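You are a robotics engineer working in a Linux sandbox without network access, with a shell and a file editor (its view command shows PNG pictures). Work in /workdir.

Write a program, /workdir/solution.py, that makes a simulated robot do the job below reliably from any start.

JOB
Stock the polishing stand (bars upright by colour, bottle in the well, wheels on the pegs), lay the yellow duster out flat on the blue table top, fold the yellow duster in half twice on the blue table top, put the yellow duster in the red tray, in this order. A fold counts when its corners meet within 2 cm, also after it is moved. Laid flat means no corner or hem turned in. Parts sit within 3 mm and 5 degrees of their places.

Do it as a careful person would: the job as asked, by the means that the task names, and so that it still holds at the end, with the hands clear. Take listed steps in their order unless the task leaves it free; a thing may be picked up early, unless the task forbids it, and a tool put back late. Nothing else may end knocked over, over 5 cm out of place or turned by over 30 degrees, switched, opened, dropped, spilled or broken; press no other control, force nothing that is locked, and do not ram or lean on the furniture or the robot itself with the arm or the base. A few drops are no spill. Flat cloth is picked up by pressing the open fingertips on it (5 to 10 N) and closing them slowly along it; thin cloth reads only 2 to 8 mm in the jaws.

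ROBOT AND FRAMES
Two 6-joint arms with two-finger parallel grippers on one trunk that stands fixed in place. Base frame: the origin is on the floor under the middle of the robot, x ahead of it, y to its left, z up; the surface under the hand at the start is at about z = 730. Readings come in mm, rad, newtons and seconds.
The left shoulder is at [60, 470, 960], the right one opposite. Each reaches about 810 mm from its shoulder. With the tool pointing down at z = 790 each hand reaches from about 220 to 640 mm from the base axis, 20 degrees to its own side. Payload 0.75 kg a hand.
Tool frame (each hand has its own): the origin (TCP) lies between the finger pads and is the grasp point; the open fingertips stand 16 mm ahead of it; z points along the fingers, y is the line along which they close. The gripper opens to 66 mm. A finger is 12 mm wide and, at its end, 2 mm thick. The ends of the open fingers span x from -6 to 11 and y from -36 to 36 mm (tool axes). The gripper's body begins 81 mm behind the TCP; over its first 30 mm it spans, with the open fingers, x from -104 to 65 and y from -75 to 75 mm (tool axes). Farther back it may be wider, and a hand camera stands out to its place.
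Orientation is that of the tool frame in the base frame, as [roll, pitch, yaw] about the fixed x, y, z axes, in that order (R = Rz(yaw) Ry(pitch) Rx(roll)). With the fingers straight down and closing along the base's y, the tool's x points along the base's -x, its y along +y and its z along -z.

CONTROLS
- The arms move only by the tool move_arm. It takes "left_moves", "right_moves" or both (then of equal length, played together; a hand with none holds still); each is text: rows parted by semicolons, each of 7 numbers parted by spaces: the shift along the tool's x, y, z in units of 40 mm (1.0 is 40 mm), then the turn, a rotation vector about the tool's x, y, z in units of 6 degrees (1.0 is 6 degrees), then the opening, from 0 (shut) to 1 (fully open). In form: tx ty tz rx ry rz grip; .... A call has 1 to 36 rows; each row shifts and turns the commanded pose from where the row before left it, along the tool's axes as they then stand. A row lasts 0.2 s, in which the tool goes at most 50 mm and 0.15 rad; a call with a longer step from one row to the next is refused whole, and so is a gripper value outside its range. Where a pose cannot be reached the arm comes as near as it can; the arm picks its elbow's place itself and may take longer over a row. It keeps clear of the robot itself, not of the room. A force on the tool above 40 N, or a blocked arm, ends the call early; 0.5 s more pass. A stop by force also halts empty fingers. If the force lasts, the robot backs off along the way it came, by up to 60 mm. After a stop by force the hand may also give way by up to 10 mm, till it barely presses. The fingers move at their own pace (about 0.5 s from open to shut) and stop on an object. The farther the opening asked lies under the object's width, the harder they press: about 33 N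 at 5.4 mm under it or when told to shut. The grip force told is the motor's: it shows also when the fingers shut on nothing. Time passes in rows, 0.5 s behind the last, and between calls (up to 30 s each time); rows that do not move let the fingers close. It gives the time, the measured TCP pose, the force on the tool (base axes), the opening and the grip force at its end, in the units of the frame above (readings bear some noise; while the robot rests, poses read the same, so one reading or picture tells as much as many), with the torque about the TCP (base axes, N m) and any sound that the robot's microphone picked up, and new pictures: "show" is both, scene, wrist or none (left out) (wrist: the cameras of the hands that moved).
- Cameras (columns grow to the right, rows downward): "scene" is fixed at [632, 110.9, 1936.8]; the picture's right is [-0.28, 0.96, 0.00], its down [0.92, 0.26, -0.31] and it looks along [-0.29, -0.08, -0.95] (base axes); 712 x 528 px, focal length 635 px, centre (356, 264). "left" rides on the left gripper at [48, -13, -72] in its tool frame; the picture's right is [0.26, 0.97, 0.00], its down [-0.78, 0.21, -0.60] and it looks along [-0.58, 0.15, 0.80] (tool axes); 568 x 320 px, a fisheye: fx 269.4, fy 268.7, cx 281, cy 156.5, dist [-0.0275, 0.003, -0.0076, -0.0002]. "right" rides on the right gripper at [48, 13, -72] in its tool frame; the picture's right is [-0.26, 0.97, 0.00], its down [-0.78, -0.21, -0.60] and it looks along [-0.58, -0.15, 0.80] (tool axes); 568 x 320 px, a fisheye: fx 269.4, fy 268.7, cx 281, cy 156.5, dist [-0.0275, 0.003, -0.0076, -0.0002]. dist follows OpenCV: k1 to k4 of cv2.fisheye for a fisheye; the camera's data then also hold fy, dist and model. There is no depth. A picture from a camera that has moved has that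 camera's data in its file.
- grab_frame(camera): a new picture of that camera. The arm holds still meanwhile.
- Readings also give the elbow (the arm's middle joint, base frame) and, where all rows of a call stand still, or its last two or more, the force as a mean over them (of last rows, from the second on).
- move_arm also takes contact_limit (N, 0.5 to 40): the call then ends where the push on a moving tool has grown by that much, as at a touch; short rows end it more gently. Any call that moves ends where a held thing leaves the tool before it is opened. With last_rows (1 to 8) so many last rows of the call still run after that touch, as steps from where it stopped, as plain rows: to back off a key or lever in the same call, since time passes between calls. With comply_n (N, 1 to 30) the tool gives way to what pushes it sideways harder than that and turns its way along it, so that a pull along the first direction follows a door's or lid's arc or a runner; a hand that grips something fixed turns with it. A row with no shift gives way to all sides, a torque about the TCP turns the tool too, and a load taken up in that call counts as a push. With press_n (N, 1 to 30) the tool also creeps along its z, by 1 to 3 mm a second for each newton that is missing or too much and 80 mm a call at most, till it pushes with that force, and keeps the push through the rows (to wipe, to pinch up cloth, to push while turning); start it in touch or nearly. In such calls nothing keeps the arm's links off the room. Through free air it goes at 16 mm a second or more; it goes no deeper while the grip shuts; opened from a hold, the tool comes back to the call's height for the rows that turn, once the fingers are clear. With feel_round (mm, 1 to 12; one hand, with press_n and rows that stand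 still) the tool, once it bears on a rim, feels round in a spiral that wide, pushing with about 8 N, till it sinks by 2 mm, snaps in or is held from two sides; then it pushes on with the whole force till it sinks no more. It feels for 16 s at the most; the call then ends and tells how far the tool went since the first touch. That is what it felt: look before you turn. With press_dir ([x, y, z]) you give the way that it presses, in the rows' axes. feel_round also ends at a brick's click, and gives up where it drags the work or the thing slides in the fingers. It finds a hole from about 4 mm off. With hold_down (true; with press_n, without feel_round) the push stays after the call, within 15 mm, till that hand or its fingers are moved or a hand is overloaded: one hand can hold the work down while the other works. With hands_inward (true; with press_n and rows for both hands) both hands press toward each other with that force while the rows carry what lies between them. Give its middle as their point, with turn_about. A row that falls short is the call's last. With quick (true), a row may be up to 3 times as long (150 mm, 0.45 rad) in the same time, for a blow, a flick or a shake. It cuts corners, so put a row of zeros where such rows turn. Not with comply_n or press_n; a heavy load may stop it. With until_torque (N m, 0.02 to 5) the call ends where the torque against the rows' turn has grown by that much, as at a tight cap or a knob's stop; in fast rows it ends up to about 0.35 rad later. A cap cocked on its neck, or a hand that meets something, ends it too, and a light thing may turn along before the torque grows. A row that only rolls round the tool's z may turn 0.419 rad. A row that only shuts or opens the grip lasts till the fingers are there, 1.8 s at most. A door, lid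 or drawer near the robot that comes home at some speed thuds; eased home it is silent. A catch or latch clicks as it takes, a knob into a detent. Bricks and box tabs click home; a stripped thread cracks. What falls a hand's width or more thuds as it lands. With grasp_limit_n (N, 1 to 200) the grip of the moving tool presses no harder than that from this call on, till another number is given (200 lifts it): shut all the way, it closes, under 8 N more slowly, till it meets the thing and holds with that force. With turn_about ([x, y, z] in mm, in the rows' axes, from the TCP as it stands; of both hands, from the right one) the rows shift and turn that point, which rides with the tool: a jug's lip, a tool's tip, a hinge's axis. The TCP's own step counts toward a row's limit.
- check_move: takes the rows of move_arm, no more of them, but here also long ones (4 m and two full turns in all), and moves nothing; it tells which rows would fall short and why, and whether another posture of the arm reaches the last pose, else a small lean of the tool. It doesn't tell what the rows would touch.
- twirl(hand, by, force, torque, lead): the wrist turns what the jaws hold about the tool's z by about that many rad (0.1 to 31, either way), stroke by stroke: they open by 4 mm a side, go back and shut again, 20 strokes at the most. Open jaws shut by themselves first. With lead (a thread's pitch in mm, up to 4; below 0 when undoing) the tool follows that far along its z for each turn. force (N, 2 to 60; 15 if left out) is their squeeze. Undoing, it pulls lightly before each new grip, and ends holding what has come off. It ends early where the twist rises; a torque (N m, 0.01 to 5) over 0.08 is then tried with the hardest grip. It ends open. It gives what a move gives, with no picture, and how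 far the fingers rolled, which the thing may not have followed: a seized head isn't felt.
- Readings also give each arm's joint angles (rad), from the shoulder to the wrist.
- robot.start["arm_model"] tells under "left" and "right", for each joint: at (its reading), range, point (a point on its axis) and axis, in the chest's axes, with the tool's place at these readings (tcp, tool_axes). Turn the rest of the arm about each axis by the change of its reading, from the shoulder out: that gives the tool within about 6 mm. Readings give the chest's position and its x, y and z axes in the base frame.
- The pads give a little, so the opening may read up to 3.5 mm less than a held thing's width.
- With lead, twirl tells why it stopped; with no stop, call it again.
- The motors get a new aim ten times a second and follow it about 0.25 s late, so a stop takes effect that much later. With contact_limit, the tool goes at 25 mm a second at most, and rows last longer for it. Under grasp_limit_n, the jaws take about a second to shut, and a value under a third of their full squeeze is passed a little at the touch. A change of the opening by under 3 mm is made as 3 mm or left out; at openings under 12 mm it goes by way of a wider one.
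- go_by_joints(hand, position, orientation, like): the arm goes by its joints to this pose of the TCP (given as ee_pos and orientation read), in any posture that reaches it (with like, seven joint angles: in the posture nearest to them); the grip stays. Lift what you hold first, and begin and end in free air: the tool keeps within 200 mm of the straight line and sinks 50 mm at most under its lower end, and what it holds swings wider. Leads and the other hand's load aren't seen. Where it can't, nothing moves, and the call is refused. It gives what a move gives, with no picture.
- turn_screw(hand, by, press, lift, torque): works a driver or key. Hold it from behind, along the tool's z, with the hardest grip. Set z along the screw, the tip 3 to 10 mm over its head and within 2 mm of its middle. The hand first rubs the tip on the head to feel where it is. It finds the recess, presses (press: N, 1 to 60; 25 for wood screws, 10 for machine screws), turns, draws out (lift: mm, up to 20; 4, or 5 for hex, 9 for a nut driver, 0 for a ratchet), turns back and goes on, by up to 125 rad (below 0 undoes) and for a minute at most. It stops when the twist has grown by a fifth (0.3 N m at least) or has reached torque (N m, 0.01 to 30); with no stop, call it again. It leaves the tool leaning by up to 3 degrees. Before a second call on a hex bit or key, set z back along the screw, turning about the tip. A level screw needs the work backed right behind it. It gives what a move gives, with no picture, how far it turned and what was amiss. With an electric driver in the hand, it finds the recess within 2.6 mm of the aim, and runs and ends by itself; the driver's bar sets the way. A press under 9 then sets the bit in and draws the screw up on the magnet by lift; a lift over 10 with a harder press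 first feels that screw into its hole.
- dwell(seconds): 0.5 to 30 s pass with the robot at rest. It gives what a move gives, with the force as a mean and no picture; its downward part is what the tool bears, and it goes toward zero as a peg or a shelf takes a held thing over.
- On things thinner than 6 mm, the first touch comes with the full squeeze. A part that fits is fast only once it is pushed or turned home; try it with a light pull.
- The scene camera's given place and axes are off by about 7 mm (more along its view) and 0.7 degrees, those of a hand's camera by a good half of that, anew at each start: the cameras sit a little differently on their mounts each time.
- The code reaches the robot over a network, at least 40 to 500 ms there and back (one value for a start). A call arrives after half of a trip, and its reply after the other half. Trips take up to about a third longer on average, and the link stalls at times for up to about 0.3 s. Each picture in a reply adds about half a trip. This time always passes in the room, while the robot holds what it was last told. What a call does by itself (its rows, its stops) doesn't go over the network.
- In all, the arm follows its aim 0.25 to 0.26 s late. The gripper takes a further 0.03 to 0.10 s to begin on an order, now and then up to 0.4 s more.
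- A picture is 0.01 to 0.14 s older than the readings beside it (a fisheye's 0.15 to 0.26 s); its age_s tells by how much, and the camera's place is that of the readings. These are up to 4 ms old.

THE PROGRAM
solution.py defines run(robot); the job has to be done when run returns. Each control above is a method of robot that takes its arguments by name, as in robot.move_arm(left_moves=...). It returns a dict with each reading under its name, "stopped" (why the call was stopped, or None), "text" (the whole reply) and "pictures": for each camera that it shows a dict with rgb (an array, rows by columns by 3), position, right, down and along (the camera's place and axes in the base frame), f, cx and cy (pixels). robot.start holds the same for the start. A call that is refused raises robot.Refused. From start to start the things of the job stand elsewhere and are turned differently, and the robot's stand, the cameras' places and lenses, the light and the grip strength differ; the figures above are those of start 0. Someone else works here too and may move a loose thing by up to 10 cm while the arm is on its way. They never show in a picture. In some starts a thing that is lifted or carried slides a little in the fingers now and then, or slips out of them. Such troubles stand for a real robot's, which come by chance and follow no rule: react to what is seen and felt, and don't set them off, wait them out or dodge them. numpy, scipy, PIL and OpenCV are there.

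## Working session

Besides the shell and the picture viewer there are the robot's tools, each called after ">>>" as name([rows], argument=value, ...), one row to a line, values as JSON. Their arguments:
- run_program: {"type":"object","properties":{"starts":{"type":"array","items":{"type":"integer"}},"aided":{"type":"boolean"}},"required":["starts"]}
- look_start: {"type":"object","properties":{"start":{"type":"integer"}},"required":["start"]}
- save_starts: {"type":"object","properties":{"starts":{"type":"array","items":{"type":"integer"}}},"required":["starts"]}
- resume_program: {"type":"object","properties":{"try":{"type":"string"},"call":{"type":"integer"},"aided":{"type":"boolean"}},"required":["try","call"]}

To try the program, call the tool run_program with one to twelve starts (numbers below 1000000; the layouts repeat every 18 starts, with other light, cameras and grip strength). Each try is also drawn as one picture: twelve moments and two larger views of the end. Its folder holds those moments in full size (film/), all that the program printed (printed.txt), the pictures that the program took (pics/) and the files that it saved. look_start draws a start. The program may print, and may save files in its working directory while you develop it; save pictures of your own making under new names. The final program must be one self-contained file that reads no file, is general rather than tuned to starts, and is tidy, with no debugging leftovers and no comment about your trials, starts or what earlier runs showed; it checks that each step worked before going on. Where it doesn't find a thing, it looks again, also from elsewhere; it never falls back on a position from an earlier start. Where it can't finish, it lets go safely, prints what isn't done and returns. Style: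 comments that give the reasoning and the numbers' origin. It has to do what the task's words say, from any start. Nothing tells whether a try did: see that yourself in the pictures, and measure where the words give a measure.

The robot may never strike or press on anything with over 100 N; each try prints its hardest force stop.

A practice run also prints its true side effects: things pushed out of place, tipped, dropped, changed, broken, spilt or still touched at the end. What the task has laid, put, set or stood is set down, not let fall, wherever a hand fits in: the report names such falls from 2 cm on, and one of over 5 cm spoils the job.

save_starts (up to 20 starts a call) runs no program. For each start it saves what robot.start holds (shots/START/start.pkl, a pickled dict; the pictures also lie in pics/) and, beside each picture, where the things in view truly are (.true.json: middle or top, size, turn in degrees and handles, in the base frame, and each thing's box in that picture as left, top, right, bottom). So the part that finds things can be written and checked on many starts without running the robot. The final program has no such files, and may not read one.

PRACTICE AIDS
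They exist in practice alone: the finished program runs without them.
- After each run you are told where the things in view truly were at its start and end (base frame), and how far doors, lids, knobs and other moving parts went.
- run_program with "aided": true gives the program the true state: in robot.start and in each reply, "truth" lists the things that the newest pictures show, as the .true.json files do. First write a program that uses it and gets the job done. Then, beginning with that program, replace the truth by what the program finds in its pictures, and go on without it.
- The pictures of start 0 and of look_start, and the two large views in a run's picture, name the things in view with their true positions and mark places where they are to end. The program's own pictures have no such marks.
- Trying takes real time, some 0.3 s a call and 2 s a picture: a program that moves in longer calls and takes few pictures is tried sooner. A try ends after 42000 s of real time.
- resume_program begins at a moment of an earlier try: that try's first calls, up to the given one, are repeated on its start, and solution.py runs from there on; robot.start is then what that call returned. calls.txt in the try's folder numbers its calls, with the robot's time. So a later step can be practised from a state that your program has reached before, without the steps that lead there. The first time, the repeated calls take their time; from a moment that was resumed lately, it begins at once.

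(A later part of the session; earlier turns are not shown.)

```bash
cd /workdir && ls dev src && wc -l src/*.py && cat dev/resume.txt
```

```text
dev:
__pycache__
ba0.py
cam0.py
debug.py
emod.py
exp.py
fing.py
kin0.py
lg.py
lib.py
main_c1.py
main_c2.py
main_cal.py
main_d1.py
main_d2.py
main_d3.py
main_d4.py
main_e1.py
main_e2.py
main_e3.py
main_fr.py
main_h.py
main_s1.py
main_w1.py
off.py
raw.py
rect.py
rect2.py
replay.py
resume.txt
sfit.pkl
sfit.py
sv.py
t1.py
t10.py
t11.py
t12.py
t13.py
t14.py
t15.py
t16.py
t2.py
t3.py
t4.py
t5.py
t6.py
t7.py
t8.py
t9.py
tri.py

src:
00_head.py
10_arm.py
20_vision.py
30_world.py
40_parts.py
45_room.py
50_stock.py
55_cloth.py
60_hands.py
70_duster.py
  102 src/00_head.py
  218 src/10_arm.py
  220 src/20_vision.py
  301 src/30_world.py
  216 src/40_parts.py
   78 src/45_room.py
  320 src/50_stock.py
  105 src/55_cloth.py
  110 src/60_hands.py
  169 src/70_duster.py
 1839 total
013_start0/ck199.pkl
013_start1/ck179.pkl
013_start3/ck207.pkl
013_start7/ck196.pkl
016_start0/ck229.pkl
019_start4/ck218.pkl
020_start4/ck240.pkl
021_start4/ck274.pkl
021_start4/ck260.pkl
```

```bash
cd /workdir && cat src/00_head.py src/10_arm.py
```

```text
"""Stock the polishing stand, spread the duster, fold it twice and put it in the tray.

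Lengths are mm, angles rad, poses in the base frame unless a name says otherwise.
"""
import itertools

import cv2
import numpy as np
from scipy.ndimage import gaussian_filter1d, map_coordinates
from scipy.optimize import least_squares
from scipy.spatial.transform import Rotation

TABLE_Z = 730.0
TABLE_HALF = np.array([240.0, 500.0])
PLATFORM_X, PLATFORM_Z = 182.0, 836.0   # front edge and top of the slab that carries the arms
TIP = 16.0                              # the fingertips stand this far ahead of the TCP
FULL_OPEN = 66.0
UP = np.array([0.0, 0.0, 1.0])
DOWN = np.diag([-1.0, 1.0, -1.0])       # fingers down, closing along y, hand camera on the robot's side
DEG = np.pi / 180


class Failed(Exception):
    """A step could not be done."""


def rot_z(angle):
    c, s = np.cos(angle), np.sin(angle)
    return np.array([[c, -s, 0.0], [s, c, 0.0], [0.0, 0.0, 1.0]])


def rot_y(angle):
    c, s = np.cos(angle), np.sin(angle)
    return np.array([[c, 0.0, s], [0.0, 1.0, 0.0], [-s, 0.0, c]])


def rot(vector):
    return cv2.Rodrigues(np.asarray(vector, float))[0]


def rotvec(matrix):
    return Rotation.from_matrix(matrix).as_rotvec()


def wrap(angle, period=2 * np.pi):
    return (angle + period / 2) % period - period / 2


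def unit(vector):
    return vector / (np.linalg.norm(vector, axis=-1, keepdims=True) + 1e-12)


def norm(vector):
    return np.linalg.norm(vector, axis=-1)


def at(xy, height):
    """The point that lies `height` over the table at xy."""
    return np.array([xy[0], xy[1], TABLE_Z + height])


def hand_turn(yaw, lean=0.0):
    """Tool axes with the jaws level: `lean` swings the fingers from straight down toward heading `yaw`."""
    return rot_z(yaw) @ rot_y(-lean) @ DOWN


class Pose:
    """A rigid placement; `a * b` chains two, `a(points)` carries points into the outer frame."""

    def __init__(self, p=(0.0, 0.0, 0.0), R=np.eye(3)):
        self.p, self.R = np.array(p, float), np.array(R, float)

    def __mul__(self, other):
        return Pose(self(other.p), self.R @ other.R)

    def __call__(self, points):
        return np.asarray(points, float) @ self.R.T + self.p

    def inv(self):
        return Pose(-self.R.T @ self.p, self.R.T)

    def moved(self, shift, turn=(0.0, 0.0, 0.0)):
        """Shifted, and turned about its own origin, along the outer axes."""
        return Pose(self.p + shift, rot(turn) @ self.R)

    def raised(self, height):
        return Pose(self.p + height * UP, self.R)

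    def backed(self, distance):
        """Drawn back along its own z."""
        return Pose(self.p - distance * self.R[:, 2], self.R)

    def toward(self, other, part):
        return self.moved(part * (other.p - self.p), part * rotvec(other.R @ self.R.T))

    @property
    def yaw(self):
        return np.arctan2(self.R[1, 0], self.R[0, 0])


def on_table(x, y, yaw=0.0):
    return Pose((x, y, TABLE_Z), rot_z(yaw))
# ---------------------------------------------------------------- arms

ROW_MM, ROW_RAD = 48.0, 0.145           # just under what a row may do


class Arm:
    """One arm. Its joint angles are taken in the right arm's sense and always with the elbow up."""

    def __init__(self, name, start):
        self.name = name
        model = start["arm_model"][name]
        points, chest = np.array(model["point"]), np.array([0.0, 0.0, start["chest position"][2]])
        upper = points[3] - points[1]
        self.shoulder = points[1] + chest
        self.upper, self.fore = norm(upper), norm(points[5] - points[3])
        self.hand = norm(np.array(model["tcp"]) - points[5])
        self.crook = np.arctan2(norm(upper[:2]), upper[2]) - model["at"][1]
        ranges = np.delete(np.array(model["range"]), 2, axis=0)
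        # Stay off the joints' ends, off the stretched elbow and off the straight wrist.
        self.low = np.maximum(ranges[:, 0] + 0.08, [-9, -9, self.crook + 0.27, -2.0, 0.2, -9])
        self.high = np.minimum(ranges[:, 1] - 0.06, [9, 9, 2.75, 2.0, 9, 9])
        self.offset = np.zeros(6)       # true joint angles less their readings, found by calibration
        self.side = np.zeros(6)         # the way each joint last moved, -1 to 1
        self.slack = np.zeros(3)        # how far the aim lies inside what the hand presses on
        self.aim_R = DOWN.copy()        # rows are given in the commanded axes; they start straight down
        self.opening = FULL_OPEN
        self.read(start)

    def read(self, reply):
        turn = Rotation.from_euler("xyz", reply[self.name + "_orientation"]).as_matrix()
        self.read_pose = Pose(reply[self.name + "_ee_pos"], turn)
        self.read_q = self.solve(self.read_pose)
        self.width = reply[self.name + "_width"]
        self.force = np.array(reply[self.name + "_contact_force"])

    @property
    def q(self):
        return self.read_q + self.offset

    @property
    def pose(self):
        return self.forward(self.q)

    def joints_at(self, q):
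        """Elbow and wrist."""
        heading = rot_z(q[0])
        elbow = self.shoulder + heading @ rot_y(q[1] + self.crook)[:, 2] * self.upper
        return elbow, elbow + heading @ rot_y(q[1] + q[2])[:, 2] * self.fore

    def forward(self, q):
        R = rot_z(q[0]) @ rot_y(q[1] + q[2]) @ rot_z(q[3]) @ rot_y(q[4]) @ rot_z(q[5])
        return Pose(self.joints_at(q)[1] + self.hand * R[:, 2], R)

    def solve(self, pose):
        """Joint angles for a tool pose; beyond its reach the arm comes out stretched."""
        w = pose.p - self.hand * pose.R[:, 2] - self.shoulder
        cos_bend = (w @ w - self.upper ** 2 - self.fore ** 2) / (2 * self.upper * self.fore)
        bend = np.arccos(np.clip(cos_bend, -1, 1))
        slope = np.arctan2(np.hypot(w[0], w[1]), w[2])
        slope -= np.arctan2(self.fore * np.sin(bend), self.upper + self.fore * np.cos(bend))
        heading = np.arctan2(w[1], w[0])
        M = (rot_z(heading) @ rot_y(slope + bend)).T @ pose.R
        return np.array([heading, slope - self.crook, bend + self.crook, np.arctan2(M[1, 2], M[0, 2]),
                         np.arccos(np.clip(M[2, 2], -1, 1)), np.arctan2(M[2, 1], -M[2, 0])])

    def room(self, pose):
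        """How far the joint nearest to its limit stays off it; below zero the pose is out of reach."""
        q = self.solve(pose)
        return min((q - self.low).min(), (self.high - q).min())

    def play(self, q):
        """How far friction leaves each joint behind its aim: half the gap between the step responses
        in the two directions. It grows with the load, so at the shoulder with the wrist's reach."""
        reach = norm((self.joints_at(q)[1] - self.shoulder)[:2])
        return np.array([2.2, 2.5 + 0.028 * reach, 4.0, 2.0, 2.0, 1.0]) * 1e-3

    def aims(self, path):
        """Poses to command so that the true hand runs through `path`, friction allowed for."""
        last, side = self.q, self.side.copy()
        poses, sides = [self.forward(self.read_q + self.play(last) * side).moved(self.slack)], [side]
        for pose in path:
            q = np.clip(self.solve(pose), self.low - 0.05, self.high + 0.05)
            side = np.clip(side + (q - last) / 1e-3, -1, 1)     # a step of 2 mrad counts as a reversal
            poses.append(self.forward(q - self.offset + self.play(q) * side))
            sides.append(side)
            last = q
        return poses, sides

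    def swing(self, goal, here=None, speed=34.0):
        """A path through free air: the TCP on a straight line, the wrist unwinding as its joints must."""
        here = here or self.pose
        q0, q1 = self.solve(here), self.solve(goal)

        def along(part):
            by_joints = self.forward(q0 + part * (q1 - q0))
            return Pose(here.p + part * (goal.p - here.p), by_joints.R)

        steps = [along(part) for part in np.linspace(0, 1, 9)]
        if min(self.room(pose) for pose in steps[1:-1]) < min(0.0, self.room(here)):
            def along(part):
                return self.forward(q0 + part * (q1 - q0))
            steps = [along(part) for part in np.linspace(0, 1, 9)]
        return [along(part) for part in eased(rows_needed(steps, speed))]


def rows_needed(poses, speed):
    pairs = list(zip(poses, poses[1:]))
    return max(sum(norm(b.p - a.p) for a, b in pairs) / speed,
               sum(norm(rotvec(b.R @ a.R.T)) for a, b in pairs) / 0.11)


def eased(rows):
    """Fractions of a way that takes `rows` rows at full speed, with a soft start and stop."""
    count = int(np.ceil(rows + (1.5 if rows > 1 else 0.5)))
    index = np.arange(count) + 0.5
    pace = np.minimum(1.0, np.minimum(index, count - index) / 1.5)
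    return np.cumsum(pace) / pace.sum()


def line(start, goal, speed=30.0):
    """A straight path, `speed` mm a row at the most."""
    return [start.toward(goal, part) for part in eased(rows_needed([start, goal], speed))]


def through(poses, speed=30.0):
    return [pose for a, b in zip(poses, poses[1:]) for pose in line(a, b, speed)]


class Mover:
    """Plays paths of true tool poses on the robot."""

    def __init__(self, robot):
        self.robot = robot
        self.left, self.right = Arm("left", robot.start), Arm("right", robot.start)
        self.arms = (self.left, self.right)

    def other(self, arm):
        return self.left if arm is self.right else self.right

    def play(self, paths, openings=None, pressing=False, **options):
        """Run {arm: poses}. `openings` gives an arm one width, or one for each pose.

        With `pressing` the path ends against something. Returns why the robot stopped, or None.
        """
        count = max(len(path) for path in paths.values())
        tracks = {}
        for arm, path in paths.items():
            widths = list(np.atleast_1d((openings or {}).get(arm, arm.opening)))
            widths += widths[-1:] * (count - len(widths))
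            tracks[arm] = (*arm.aims(list(path) + [path[-1]] * (count - len(path))), widths)
        rows = {arm: [] for arm in paths}
        for i in range(count):
            pieces = max(max(norm(aims[i + 1].p - aims[i].p) / ROW_MM,
                             norm(rotvec(aims[i + 1].R @ aims[i].R.T)) / ROW_RAD)
                         for aims, _, _ in tracks.values())
            pieces = int(pieces) + 1
            for arm, (aims, sides, widths) in tracks.items():
                step = ((aims[i + 1].p - aims[i].p) / pieces, rotvec(aims[i + 1].R @ aims[i].R.T) / pieces)
                rows[arm] += [(*step, widths[i], sides[i + 1])] * pieces
        stopped = None
        for first in range(0, len(next(iter(rows.values()))), 36):
            stopped = self.send({arm: rows[arm][first:first + 36] for arm in paths}, options)
            if stopped:
                break
        for arm, path in paths.items():
            short = path[-1].p[2] - arm.pose.p[2]
            arm.slack = min(0.0, short) * UP if pressing and not stopped else np.zeros(3)
        return stopped

    def send(self, rows, options):
        texts, turns = {}, {}
        for arm, steps in rows.items():
            R, lines, turns[arm] = arm.aim_R, [], []
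            for shift, turn, width, _ in steps:
                numbers = [*(R.T @ shift / 40), *(R.T @ turn / (6 * DEG)), np.clip(width / FULL_OPEN, 0, 1)]
                lines.append(" ".join("%.5f" % number for number in numbers))
                R = rot(turn) @ R
                turns[arm].append(R)
            texts[arm.name + "_moves"] = ";".join(lines)
        reply = self.robot.move_arm(**texts, **options)
        for arm in self.arms:
            arm.read(reply)
        for arm, steps in rows.items():
            done = -1
            if reply["stopped"]:
                words = reply["stopped"].replace(":", " ").replace(",", " ").split()
                numbers = [int(b) for a, b in zip(words, words[1:]) if a == "row" and b.isdigit()]
                done = min(numbers[0], len(steps)) - 1 if numbers else -1
            arm.aim_R, arm.opening, arm.side = turns[arm][done], steps[done][2], steps[done][3]
            if norm(rotvec(arm.aim_R @ arm.read_pose.R.T)) > 5 * DEG:
                arm.aim_R = arm.read_pose.R     # the robot has taken its aim back to where it stands
        return reply["stopped"]

    def go(self, arm, *goals, speed=30.0, opening=None, **options):
        """Straight lines through the goals."""
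        openings = None if opening is None else {arm: opening}
        return self.play({arm: through([arm.pose, *goals], speed)}, openings, **options)

    def hold_still(self, openings, rows=1, **options):
        """Rows without motion, in which the fingers go to {arm: width, or one width for each row}."""
        steps = {arm: [(np.zeros(3), np.zeros(3), width, arm.side) for width in np.resize(widths, rows)]
                 for arm, widths in openings.items()}
        return self.send(steps, options)

    def press(self, arm, force, way):
        """Creep straight down, by about `way` mm, till the hand pushes with `force`."""
        rows = min(36, int(max(0.0, way) / 3.2) + 4)        # through the air it creeps 16 mm a second
        self.play({arm: [arm.pose.raised(-1.5)] * rows}, pressing=True,
                  press_n=force, press_dir=list(arm.aim_R.T @ -UP))

    def settle(self, goals, within=1.2, tries=3):
        """Correct what friction has left between the hands and their goals."""
        for _ in range(tries):
            off = {arm: [goal] for arm, goal in goals.items()
                   if norm((arm.pose.p - goal.p) * [1, 1, 0.5]) > within}
            if not off:
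                return
            self.play(off)
```

```bash
cd /workdir && cat src/20_vision.py src/30_world.py
```

```text
# ---------------------------------------------------------------- cameras and edge fitting

class Lens:
    """Maps between a camera's own frame and its pixels (pinhole, or OpenCV's fisheye)."""

    def __init__(self, picture):
        self.focal = np.array([picture["f"], picture.get("fy", picture["f"])])
        self.centre = np.array([picture["cx"], picture["cy"]], float)
        self.dist = picture.get("dist")

    def stretch(self, angle):
        return np.polyval([*self.dist[::-1], 1.0], angle * angle)

    def pixels(self, X):
        if self.dist is None:
            return X[..., :2] / X[..., 2:] * self.focal + self.centre
        radius = np.hypot(X[..., 0], X[..., 1]) + 1e-9
        angle = np.minimum(np.arctan2(radius, X[..., 2]), 1.4)      # the model turns back beyond 80 degrees
        return X[..., :2] * (angle * self.stretch(angle) / radius)[..., None] * self.focal + self.centre

    def rays(self, pixels):
        m = (np.asarray(pixels, float) - self.centre) / self.focal
        if self.dist is None:
            return unit(np.concatenate([m, np.ones_like(m[..., :1])], -1))
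        radius = norm(m) + 1e-9
        angle = radius
        for _ in range(6):
            angle = radius / self.stretch(angle)
        return np.concatenate([m * (np.sin(angle) / radius)[..., None], np.cos(angle)[..., None]], -1)


def given_pose(picture):
    axes = np.array([picture["right"], picture["down"], picture["along"]], float).T
    return Pose(picture["position"], Rotation.from_matrix(axes).as_matrix())


class View:
    """A picture with its camera's pose; `clear` marks the pixels that nothing of the robot covers."""

    def __init__(self, picture, pose):
        self.picture, self.rgb = picture, np.asarray(picture["rgb"], np.float32)
        self.lens, self.pose = Lens(picture), pose
        self.clear = np.ones(self.rgb.shape[:2], bool)
        self.blurred = {}
        smooth = cv2.GaussianBlur(self.rgb, (0, 0), 0.7)
        logs = np.log(smooth + 4)
        self.light = smooth.mean(2)
        self.chroma = np.dstack([logs[..., 0] - logs[..., 1], logs[..., 2] - logs[..., 1]])

    def project(self, points, pose=None):
        pose = pose or self.pose
        return self.lens.pixels((np.asarray(points, float) - pose.p) @ pose.R)

    def lift(self, pixels, height):
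        """The points `height` over the table that show at these pixels."""
        rays = self.lens.rays(pixels) @ self.pose.R.T
        return self.pose.p + rays * (TABLE_Z + height - self.pose.p[2]) / np.minimum(rays[..., 2:], -1e-3)

    def spots(self, height=0.0):
        """The same for every pixel of the picture."""
        return self.lift(np.indices(self.clear.shape)[::-1].transpose(1, 2, 0), height)

    def colours(self, pixels, blur=0.6):
        if blur not in self.blurred:
            self.blurred[blur] = cv2.GaussianBlur(self.rgb, (0, 0), blur)
        where = [pixels[..., 1], pixels[..., 0]]
        return np.stack([map_coordinates(self.blurred[blur][..., k], where, order=1, mode="nearest")
                         for k in range(3)], -1)

    def shows(self, pixels, border=3):
        rows, columns = self.clear.shape
        x, y = np.rint(pixels[..., 0]).astype(int), np.rint(pixels[..., 1]).astype(int)
        inside = (x >= border) & (x < columns - border) & (y >= border) & (y < rows - border)
        return inside & self.clear[y.clip(0, rows - 1), x.clip(0, columns - 1)]

    def silhouette(self, points):
        """Mask of the convex body that the points span."""
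        mask = np.zeros(self.clear.shape, np.uint8)
        pixels = np.clip(self.project(points), -2000, 2000)
        cv2.fillConvexPoly(mask, cv2.convexHull(np.rint(pixels * 8).astype(np.int32)), 1, shift=3)
        return mask > 0

    def cover(self, points, margin=2):
        self.clear = self.clear & ~grown(self.silhouette(points), margin)

    def table_chroma(self, region):
        """The blue top is the commonest bluish thing in a region of the table: take that colour."""
        chroma = self.chroma[region & self.clear]
        bluish = chroma[:, 1] - chroma[:, 0]
        low, high = np.percentile(bluish, (60, 92))
        return np.median(chroma[(bluish >= low) & (bluish <= high)], 0)

    def painted(self, colour):
        """Mask of one colour. Its limits lie between the clusters of log(R/G) and log(B/G), taken
        against the blue top's own, which cancels the light's and the camera's cast."""
        u, v = (self.chroma - self.reference).transpose(2, 0, 1)
        if colour == "blue":
            mask = (v - u > 0.24) & (u < -0.1)
        elif colour == "green":
            mask = (u < -0.15) & (v < -0.3)
        elif colour == "brown":
            mask = (u > 0.42) & (u < 0.8) & (v < -0.55 * u) & (v > -1.25 * u)
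        elif colour == "red":
            mask = (u > 0.65) & (v > -0.55 * u)
        elif colour == "yellow":
            mask = (v < -0.55) & (u > 0.1) & (v < -1.5 * u)
        else:
            mask = (np.hypot(u - 0.19, v + 0.22) < 0.16)        # grey or white
        return mask & (self.light > 22) & self.clear


def grown(mask, pixels):
    """A mask widened by so many pixels, or narrowed if the number is negative."""
    disc = cv2.getStructuringElement(cv2.MORPH_ELLIPSE, (2 * abs(pixels) + 1,) * 2)
    return (cv2.dilate if pixels > 0 else cv2.erode)(mask.astype(np.uint8), disc) > 0


def blobs(mask, least):
    """Connected pieces of a mask with at least so many pixels, largest first."""
    count, labels, stats, _ = cv2.connectedComponentsWithStats(mask.astype(np.uint8))
    order = sorted(range(1, count), key=lambda k: -stats[k, cv2.CC_STAT_AREA])
    return [labels == k for k in order if stats[k, cv2.CC_STAT_AREA] >= least]


def mask_pixels(mask):
    return np.argwhere(mask)[:, ::-1].astype(float)


# An edge model is an array with one row per sample: point, direction across the edge, direction
# along it, and the mix of R, G, B that rises across it (all zero: any change of colour will do).
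RED, GREEN, BLUE = (1, 0, 0), (0, 1, 0), (0, 0, 1)
BLUISH, LIGHT, ANY = (-1.5, 0, 1.5), (0.4, 0.4, 0.4), (0, 0, 0)


def edge_line(a, b, across, mix, step=4.0):
    a, b = np.array(a, float), np.array(b, float)
    count = max(2, int(norm(b - a) / step))
    parts = (np.arange(count) + 1.0) / (count + 1)
    return np.c_[a + parts[:, None] * (b - a), np.tile([*across, *unit(b - a), *mix], (count, 1))]


def edge_box(x0, x1, y0, y1, z, mix, inward, step=4.0):
    """A level rectangle whose colour rises inward (1) or outward (-1)."""
    corners = np.array([(x0, y0, z), (x1, y0, z), (x1, y1, z), (x0, y1, z)], float)
    return np.vstack([edge_line(a, b, inward * np.cross(UP, unit(b - a)), mix, step)
                      for a, b in zip(corners, np.roll(corners, -1, 0))])


def ring(radius, z, count=32):
    angles = np.arange(count) * 2 * np.pi / count
    return np.c_[radius * np.cos(angles), radius * np.sin(angles), np.full(count, float(z))]


def edge_ring(centre, radius, mix, inward, count=32):
    out = ring(1.0, 0.0, count)
    return np.c_[centre + radius * out, -inward * out, np.cross(UP, out), np.tile(mix, (count, 1))]


def edge_pixels(view, seen_from, edges):
    """Pixels and unit normals of the edges for a camera at `seen_from` in the edges' own frame."""
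    pixels = view.project(edges[:, :3], seen_from)
    along = unit(view.project(edges[:, :3] + 0.1 * edges[:, 6:9], seen_from) - pixels)
    normals = np.c_[-along[:, 1], along[:, 0]]
    across = view.project(edges[:, :3] + 0.1 * edges[:, 3:6], seen_from) - pixels
    return pixels, normals * np.where(np.sum(normals * across, 1) < 0, -1, 1)[:, None]


class Matches:
    """For each edge sample, the nearest strong edge of the right kind within `reach` pixels."""

    def __init__(self, view, seen_from, edges, reach):
        pixels, normals = edge_pixels(view, seen_from, edges)
        shown = view.shows(pixels)
        edges, pixels, normals = edges[shown], pixels[shown], normals[shown]
        offsets = np.arange(-reach - 1, reach + 1.1, 0.5)
        colours = view.colours(pixels[:, None] + offsets[:, None] * normals[:, None], max(0.6, reach / 6))
        change, offsets = colours[:, 2:] - colours[:, :-2], offsets[1:-1]
        mixes = edges[:, None, 9:12]
        rise = np.where(mixes.any(-1), np.sum(change * mixes, -1), norm(change) / 1.5)
        peaks = (rise[:, 1:-1] >= rise[:, :-2]) & (rise[:, 1:-1] >= rise[:, 2:])
        best = np.argmax(peaks * rise[:, 1:-1] * np.exp(-0.5 * (offsets[1:-1] / reach) ** 2), 1) + 1
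        before, top, after = (rise[np.arange(len(rise)), best + k] for k in (-1, 0, 1))
        found = (top >= before) & (top >= after) & (top > 6 / max(1.0, reach / 5))   # 6 levels a pixel beat the grain
        shift = offsets[best] + 0.25 * (before - after) / np.minimum(before - 2 * top + after, -1e-6)
        self.view, self.sought = view, len(edges)
        self.points, self.normals = edges[found, :3], normals[found]
        self.pixels = (pixels + shift[:, None] * normals)[found]

    def misses(self, seen_from):
        return np.sum((self.view.project(self.points, seen_from) - self.pixels) * self.normals, 1)

    def hits(self, seen_from, within=0.9):
        return int(np.sum(np.abs(self.misses(seen_from)) < within))


def softened(misses, scale):
    """Residuals whose squares follow Cauchy's loss, so that wrong matches count little."""
    return scale * np.sign(misses) * np.sqrt(np.log1p((misses / scale) ** 2))


def fit_edges(view, edges, seen_from, spread, reaches=(8, 5, 3, 2)):
    """Fit numbers x, each about as large as `spread` says, until the edges lie on the picture's.

    seen_from(x) is the camera's pose in the edges' frame; `edges` may be a function of that pose.
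    Returns x, the count of samples that agree and the count that were in view.
    """
    spread = np.asarray(spread, float)
    x, matches = np.zeros(len(spread)), None
    for reach in reaches:
        matches = Matches(view, seen_from(x), edges(seen_from(x)) if callable(edges) else edges, reach)
        x = least_squares(lambda v: np.r_[softened(matches.misses(seen_from(v)), reach / 4), v / spread],
                          x, x_scale=spread, max_nfev=10).x
    return x, matches.hits(seen_from(x)), matches.sought


def edge_score(view, seen_from, edges, blur=2.0):
    """How well signed edges agree with the picture: a broad measure for coarse searches."""
    pixels, normals = edge_pixels(view, seen_from, edges)
    change = view.colours(pixels + 1.5 * blur * normals, blur) - view.colours(pixels - 1.5 * blur * normals, blur)
    return float(np.sum(np.tanh(np.sum(change * edges[:, 9:12], 1) / 40) * view.shows(pixels)))
# ---------------------------------------------------------------- the fixed things and calibration

# The stand in its own frame (middle of the plate, on the table), measured in close pictures of it.
PLATE_HALF, PLATE_TOP, RACK_TOP, PEG_TOP = (62.0, 130.0), 8.0, 26.5, 38.0
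STAND_BOX = (-62.0, 62.0, -130.0, 130.0, 0.0, RACK_TOP)
RACK = (11.3, 62.3, -70.5, 130.4)
POCKETS = [(36.7, 28.0 + 60.1 * k) for k in (-1, 0, 1)]
TAG_X, TAG_HALF = (13.7, 21.4), 17.0
WELL, WELL_RADIUS = (35.0, -100.0), 23.0
PEGS = [(-25.0, 85.2 * k) for k in (1, 0, -1)]
BAR_COLOURS = ("blue", "green", "brown")


def stand_edges():
    (x, y), z = PLATE_HALF, PLATE_TOP
    edges = [edge_line((-x, -y, z), (-x, y, z), (1, 0, 0), RED),
             edge_line((-x, -y, z), (10, -y, z), (0, 1, 0), RED),
             edge_line((-x, y, z), (5, y, z), (0, -1, 0), RED),
             edge_box(*RACK, RACK_TOP, RED, 1),
             edge_ring((*WELL, RACK_TOP - 0.6), WELL_RADIUS, RED, 1),
             edge_ring((WELL[0] - 0.2, WELL[1], RACK_TOP - 0.6), 16.8, RED, -1)]
    for px, py in POCKETS:
        edges.append(edge_box(*TAG_X, py - TAG_HALF, py + TAG_HALF, RACK_TOP, (0.5, 0.2, 0.3), -1, 2.5))
        # The far wall's chamfer is bright, so that edge shows 1.6 mm short of the opening's.
        edges.append(edge_box(px - 12.6, px + 10.7, py - 19.0, py + 19.0, RACK_TOP, GREEN, -1))
    return np.vstack(edges)


def table_edges():
    """The near edge and both ends of the blue top; the far edge lies in the wall's shade."""
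    x, y = TABLE_HALF - 0.7             # the rim is a little rounded
    return np.vstack([edge_line((-x, -y, 0), (-x, y, 0), (1, 0, 0), BLUISH, 10),
                      edge_line((-x, -y, 0), (x, -y, 0), (0, 1, 0), BLUE, 10),
                      edge_line((-x, y, 0), (x, y, 0), (0, -1, 0), BLUE, 10)])


def fingertip_edges(width):
    """The outline of both fingertips as the hand camera sees it, in the tool frame."""
    edges = []
    for side in (-1, 1):
        near, far = np.array([8.2, side * width / 2, TIP]), np.array([-1.4, side * width / 2, TIP])
        edges += [edge_line(near, far, (0, -side, 0), LIGHT, 0.8),
                  edge_line(near + (0, side * 0.5, 0), near + (1.4, side * 9.0, -14), (0, 0, 1), LIGHT, 1.2),
                  edge_line(far, far + (-2.1, 0, -14), (0, -side, 0), LIGHT, 1.2)]
    return np.vstack(edges)


STAND_EDGES, TABLE_EDGES = stand_edges(), table_edges()


def finger_bodies(width):
    """Corner points of two convex bodies that hold the fingers, in the tool frame."""
    return [np.array([(x, side * (width / 2 + y), z) for z, xs, ys in
                      ((TIP, (-2, 9), (0, 2)), (-35, (-11, 16), (0, 36)), (-62, (-16, 24), (0, 46)))
                      for x in xs for y in ys]) for side in (-1, 1)]


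def box_points(x0, x1, y0, y1, z0, z1):
    return np.array(list(itertools.product((x0, x1), (y0, y1), (z0, z1))), float)


def arm_bodies(arm):
    """Corner points of convex bodies that hold an arm, in the base frame."""
    elbow, wrist = arm.joints_at(arm.q)
    cube, pose = box_points(-55, 55, -55, 55, -55, 55), arm.pose
    return [np.vstack([cube + arm.shoulder, cube + elbow]), np.vstack([cube + elbow, cube + wrist]),
            pose(box_points(-115, 70, -80, 80, -200, -60)), *(pose(body) for body in finger_bodies(arm.width))]


class World(Mover):
    """The robot with what its cameras have learnt about its own errors and the fixed things.

    The joints' readings are off by a constant angle each, and every camera sits a little off its
    given place. All of these are fitted together to the edges of the stand and of the table.
    """

    # How far each unknown may be expected to be off: a little over what the robot's description gives.
    SPREAD = {"scene": [6.0, 6.0, 12.0] + [0.7 * DEG] * 3, "stand": [50.0, 50.0, 0.2], "table": [50.0, 50.0, 0.2]}
    for hand in ("left", "right"):
        SPREAD[hand] = [0.7 * DEG] * 3 + [3 * DEG] * 3
        SPREAD[hand + " mount"] = [4.0, 4.0, 6.0] + [0.3 * DEG] * 3

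    def __init__(self, robot):
        super().__init__(robot)
        self.errors = {name: np.zeros(len(spread)) for name, spread in self.SPREAD.items()}
        pictures = robot.start["pictures"]
        self.given = {"scene": given_pose(pictures["scene"])}
        for arm in self.arms:
            self.given[arm.name] = arm.read_pose.inv() * given_pose(pictures[arm.name])
        self.sightings, self.references = [], {}
        self.tag_votes = np.zeros((len(POCKETS), len(BAR_COLOURS)))

    def mount(self, arm, errors=None):
        """The hand camera in the tool frame."""
        error = (errors or self.errors)[arm.name + " mount"]
        return self.given[arm.name].moved(error[:3], error[3:])

    def camera_pose(self, arm, read_q, errors):
        if arm is None:
            return self.given["scene"].moved(errors["scene"][:3], errors["scene"][3:])
        return arm.forward(read_q + errors[arm.name]) * self.mount(arm, errors)

    def thing_pose(self, name, errors=None):
        return on_table(*(self.given[name] + (errors or self.errors)[name]))

    @property
    def stand(self):
        return self.thing_pose("stand")

    @property
    def table(self):
        return self.thing_pose("table")

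    def look(self, arm=None):
        """A new picture from an arm's camera, or from the scene camera."""
        name = arm.name if arm else "scene"
        picture = self.robot.grab_frame(camera=name)["pictures"][name]
        read_q = arm.read_q if arm else None
        view = View(picture, self.camera_pose(arm, read_q, self.errors))
        view.arm, view.read_q = arm, read_q
        if arm:
            rows, columns = np.indices(view.clear.shape)
            view.clear = np.hypot(columns - view.lens.centre[0], rows - view.lens.centre[1]) < 265   # the lens's rim
            for body in finger_bodies(arm.width):
                view.cover(arm.pose(body), 3)
        else:
            for body in arm_bodies(self.left) + arm_bodies(self.right):
                view.cover(body, 0)
            view.cover(box_points(-240, PLATFORM_X, -590, 590, PLATFORM_Z - 60, PLATFORM_Z), 0)
        if name not in self.references:
            self.references[name] = view.table_chroma(self.over_table(view.spots(), -10))
        view.reference = self.references[name]
        return view

    def over_table(self, points, margin=0.0):
        """Which points lie over the blue top, widened by `margin`; till that is found, right ahead."""
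        if "table" not in self.given:
            return (np.abs(points[..., :2] - (450, 100)) < (200, 400)).all(-1)
        return (np.abs(self.table.inv()(points)[..., :2]) < TABLE_HALF + margin).all(-1)

    def seen_from(self, view, thing, errors=None):
        """The camera's pose in a thing's frame."""
        errors = errors or self.errors
        if thing == "fingers":
            return self.mount(view.arm, errors)
        return self.thing_pose(thing, errors).inv() * self.camera_pose(view.arm, view.read_q, errors)

    def adjust(self, scale=0.6):
        """Fit all errors to all sightings."""
        names = list(self.SPREAD)
        spread = np.concatenate([self.SPREAD[name] for name in names])
        cuts = np.cumsum([len(self.SPREAD[name]) for name in names])[:-1]

        def residuals(x):
            errors = dict(zip(names, np.split(x, cuts)))
            # Neighbouring samples share their errors, so each counts for less than its own 0.3 px.
            return np.concatenate([x / spread] + [
                softened(matches.misses(self.seen_from(matches.view, thing, errors)), scale) * 0.7
                for thing, matches in self.sightings])

        x = least_squares(residuals, np.concatenate([self.errors[name] for name in names]),
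                          x_scale=spread, max_nfev=12).x
        self.errors = dict(zip(names, np.split(x, cuts)))
        for arm in self.arms:
            arm.offset = self.errors[arm.name]

    def sight_stand(self, view, search):
        """Match the stand's edges, from a camera whose direction may be `search` off. True if found."""
        guess = self.seen_from(view, "stand")
        steps = np.arange(-search, search + 1e-6, 0.8 * DEG) if search else [0.0]
        rolls = (-3 * DEG, 0.0, 3 * DEG) if search else [0.0]
        trials = [guess * Pose(R=rot(turn)) for turn in itertools.product(steps, steps, rolls)]
        trials.sort(key=lambda pose: -edge_score(view, pose, STAND_EDGES[::2]))
        fits = []
        for trial in trials[:4]:
            x, hits, sought = fit_edges(view, STAND_EDGES, lambda x: trial.moved(x[:3], x[3:]),
                                        [10.0] * 3 + [0.05] * 3, (6, 4, 3, 2))
            fits.append((hits, sought, trial.moved(x[:3], x[3:])))
        hits, sought, pose = max(fits, key=lambda fit: fit[0])
        note("stand seen", view.arm.name, hits, sought)
        if hits < max(50, 0.5 * sought):
            return False
        self.sightings.append(("stand", Matches(view, pose, STAND_EDGES, 2)))
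        for k, (_, y) in enumerate(POCKETS):
            pixels = view.project([(np.mean(TAG_X), y + dy, RACK_TOP) for dy in range(-12, 13, 4)], pose)
            columns, rows = np.rint(pixels[view.shows(pixels)]).astype(int).T
            self.tag_votes[k] += [view.painted(colour)[rows, columns].sum() for colour in BAR_COLOURS]
        return True

    def sight_fingers(self, views):
        """Match the fingertips' outline, which ties the camera's mount to the jaws.

        In the mean of several pictures the dark fingers stay sharp and all else blurs to grey.
        """
        arm = views[0].arm
        mean = View(dict(views[0].picture, rgb=np.mean([view.rgb for view in views], 0)), views[0].pose)
        mean.arm = arm
        edges, guess = fingertip_edges(arm.width), self.given[arm.name]
        trials = [guess.moved(shift) for shift in itertools.product(range(-10, 11), range(-8, 9), range(-12, 13, 4))]
        trial = max(trials, key=lambda pose: edge_score(mean, pose, edges[::2]))
        x, hits, sought = fit_edges(mean, edges, trial.moved, [3.0] * 3, (6, 4, 3, 2))
        note("fingers seen", arm.name, hits, sought, trial.moved(x).p - guess.p)
        if hits > 0.5 * sought:
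            self.sightings += 2 * [("fingers", Matches(mean, trial.moved(x), edges, 2))]

    def sight_table(self, view, reach):
        matches = Matches(view, self.seen_from(view, "table"), TABLE_EDGES, reach)
        self.sightings.append(("table", matches))

    def park(self, *arms):
        """Beside the shoulders the hands hide nothing of the table from above."""
        paths = {}
        for arm in arms or self.arms:
            outward = np.sign(arm.shoulder[1])
            goal = Pose(arm.shoulder + (215, outward * 170, 10), hand_turn(outward * 20 * DEG))
            if norm(arm.pose.p - goal.p) > 40:
                paths[arm] = arm.swing(goal)
        if paths:
            self.play(paths)

    def find_table_and_stand(self, view):
        """First places of both in the scene camera's picture. True if they are found."""
        def best_of(edges, trials, blur):
            return max(trials, key=lambda t: edge_score(view, on_table(*t).inv() * view.pose, edges, blur))

        blue = blobs((norm(view.chroma - view.reference) < 0.09) & view.clear, 5000)
        if not blue:
            return False
        spots = view.lift(mask_pixels(grown(blue[0], -2)), 0)[:, :2]
        middle = np.percentile(spots, (1, 99), axis=0).mean(0)
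        trials = itertools.product(middle[0] + np.arange(-60, 61, 10), middle[1] + np.arange(-100, 101, 10),
                                   np.arange(-8, 9, 2) * DEG)
        self.given["table"] = np.array(best_of(TABLE_EDGES[::2], trials, 3.0))

        grey = blobs(grown(grown(view.painted("grey") & self.over_table(view.spots(), -15), -2), 2), 1500)
        if not grey:
            return False
        middle = np.median(view.lift(mask_pixels(grey[0]), 12), 0)
        trials = itertools.product(middle[0] + np.arange(-18, 19, 6), middle[1] + np.arange(-18, 19, 6),
                                   np.arange(-180, 180, 4) * DEG)
        self.given["stand"] = np.array(best_of(STAND_EDGES[::3], trials, 2.0))
        for reach in (6, 4, 2, 2):
            self.sightings = [("stand", Matches(view, self.seen_from(view, "stand"), STAND_EDGES, reach))]
            self.sight_table(view, 2 * reach)
            self.adjust(reach / 4)
        matches = self.sightings[0][1]
        note("scene stand", matches.hits(self.seen_from(view, "stand")), matches.sought, self.stand.p, self.table.p)
        return matches.hits(self.seen_from(view, "stand")) > 0.45 * matches.sought

    def viewpoint(self, arm, target, yaw, lean, lowest=150.0):
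        """The nearest pose in reach whose camera has `target` in the free part of its picture."""
        R = hand_turn(yaw, lean)
        sight = R @ unit(np.array([-0.4, -0.08 * np.sign(self.given[arm.name].p[1]), 0.92]))
        for distance in range(150, 560, 20):
            pose = Pose(target - distance * sight - R @ self.given[arm.name].p, R)
            if (pose.p[2] > TABLE_Z + lowest and arm.room(pose) > 0.03 and pose.p[0] > PLATFORM_X + 60
                    and pose.p[0] < self.table.p[0] + TABLE_HALF[0] - 150):
                return pose
        return None

    def calibrate(self):
        self.park()
        if not any(self.find_table_and_stand(self.look()) for _ in range(3)):
            raise Failed("the stand and the table were not found")
        # Views of the stand that differ in heading and lean separate the joints' errors;
        # views along the table's edges carry the fit into the rest of the left arm's work space.
        plans = {self.right: [(0, 0), (50, 10), (-45, 0), (80, 25), (10, -20), (25, 30)],
                 self.left: [(-55, 20), (-85, 30), (-30, 35), (-110, 20), (-65, 40)]}
        for arm, turns in plans.items():
            views, seen = [], 0
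            for yaw, lean in turns:
                pose = self.viewpoint(arm, self.stand.p, yaw * DEG, lean * DEG)
                if pose is None or seen == 4:
                    continue
                self.play({arm: arm.swing(pose)})
                views.append(self.look(arm))
                if self.sight_stand(views[-1], 2.4 * DEG if seen else 8.8 * DEG):
                    seen += 1
                    self.adjust()
            if not seen:
                raise Failed("the %s hand's camera did not find the stand" % arm.name)
            for spot, yaw in (((-170, -50), -130), ((-150, 330), 70)) if arm is self.left else (((-170, -250), 120),):
                pose = self.viewpoint(arm, self.table((*spot, 0)), yaw * DEG, 0.0)
                if pose is not None:
                    self.play({arm: arm.swing(pose)})
                    views.append(self.look(arm))
            self.park(arm)
            self.sight_fingers(views)
            earlier = list(self.sightings)
            for reach in (8, 4, 2):
                self.sightings = list(earlier)
                for view in views:
                    self.sight_table(view, reach)
                self.adjust(max(0.6, reach / 4))


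def note(*words):
    pass


cloth_truth = checkpoint = note
```

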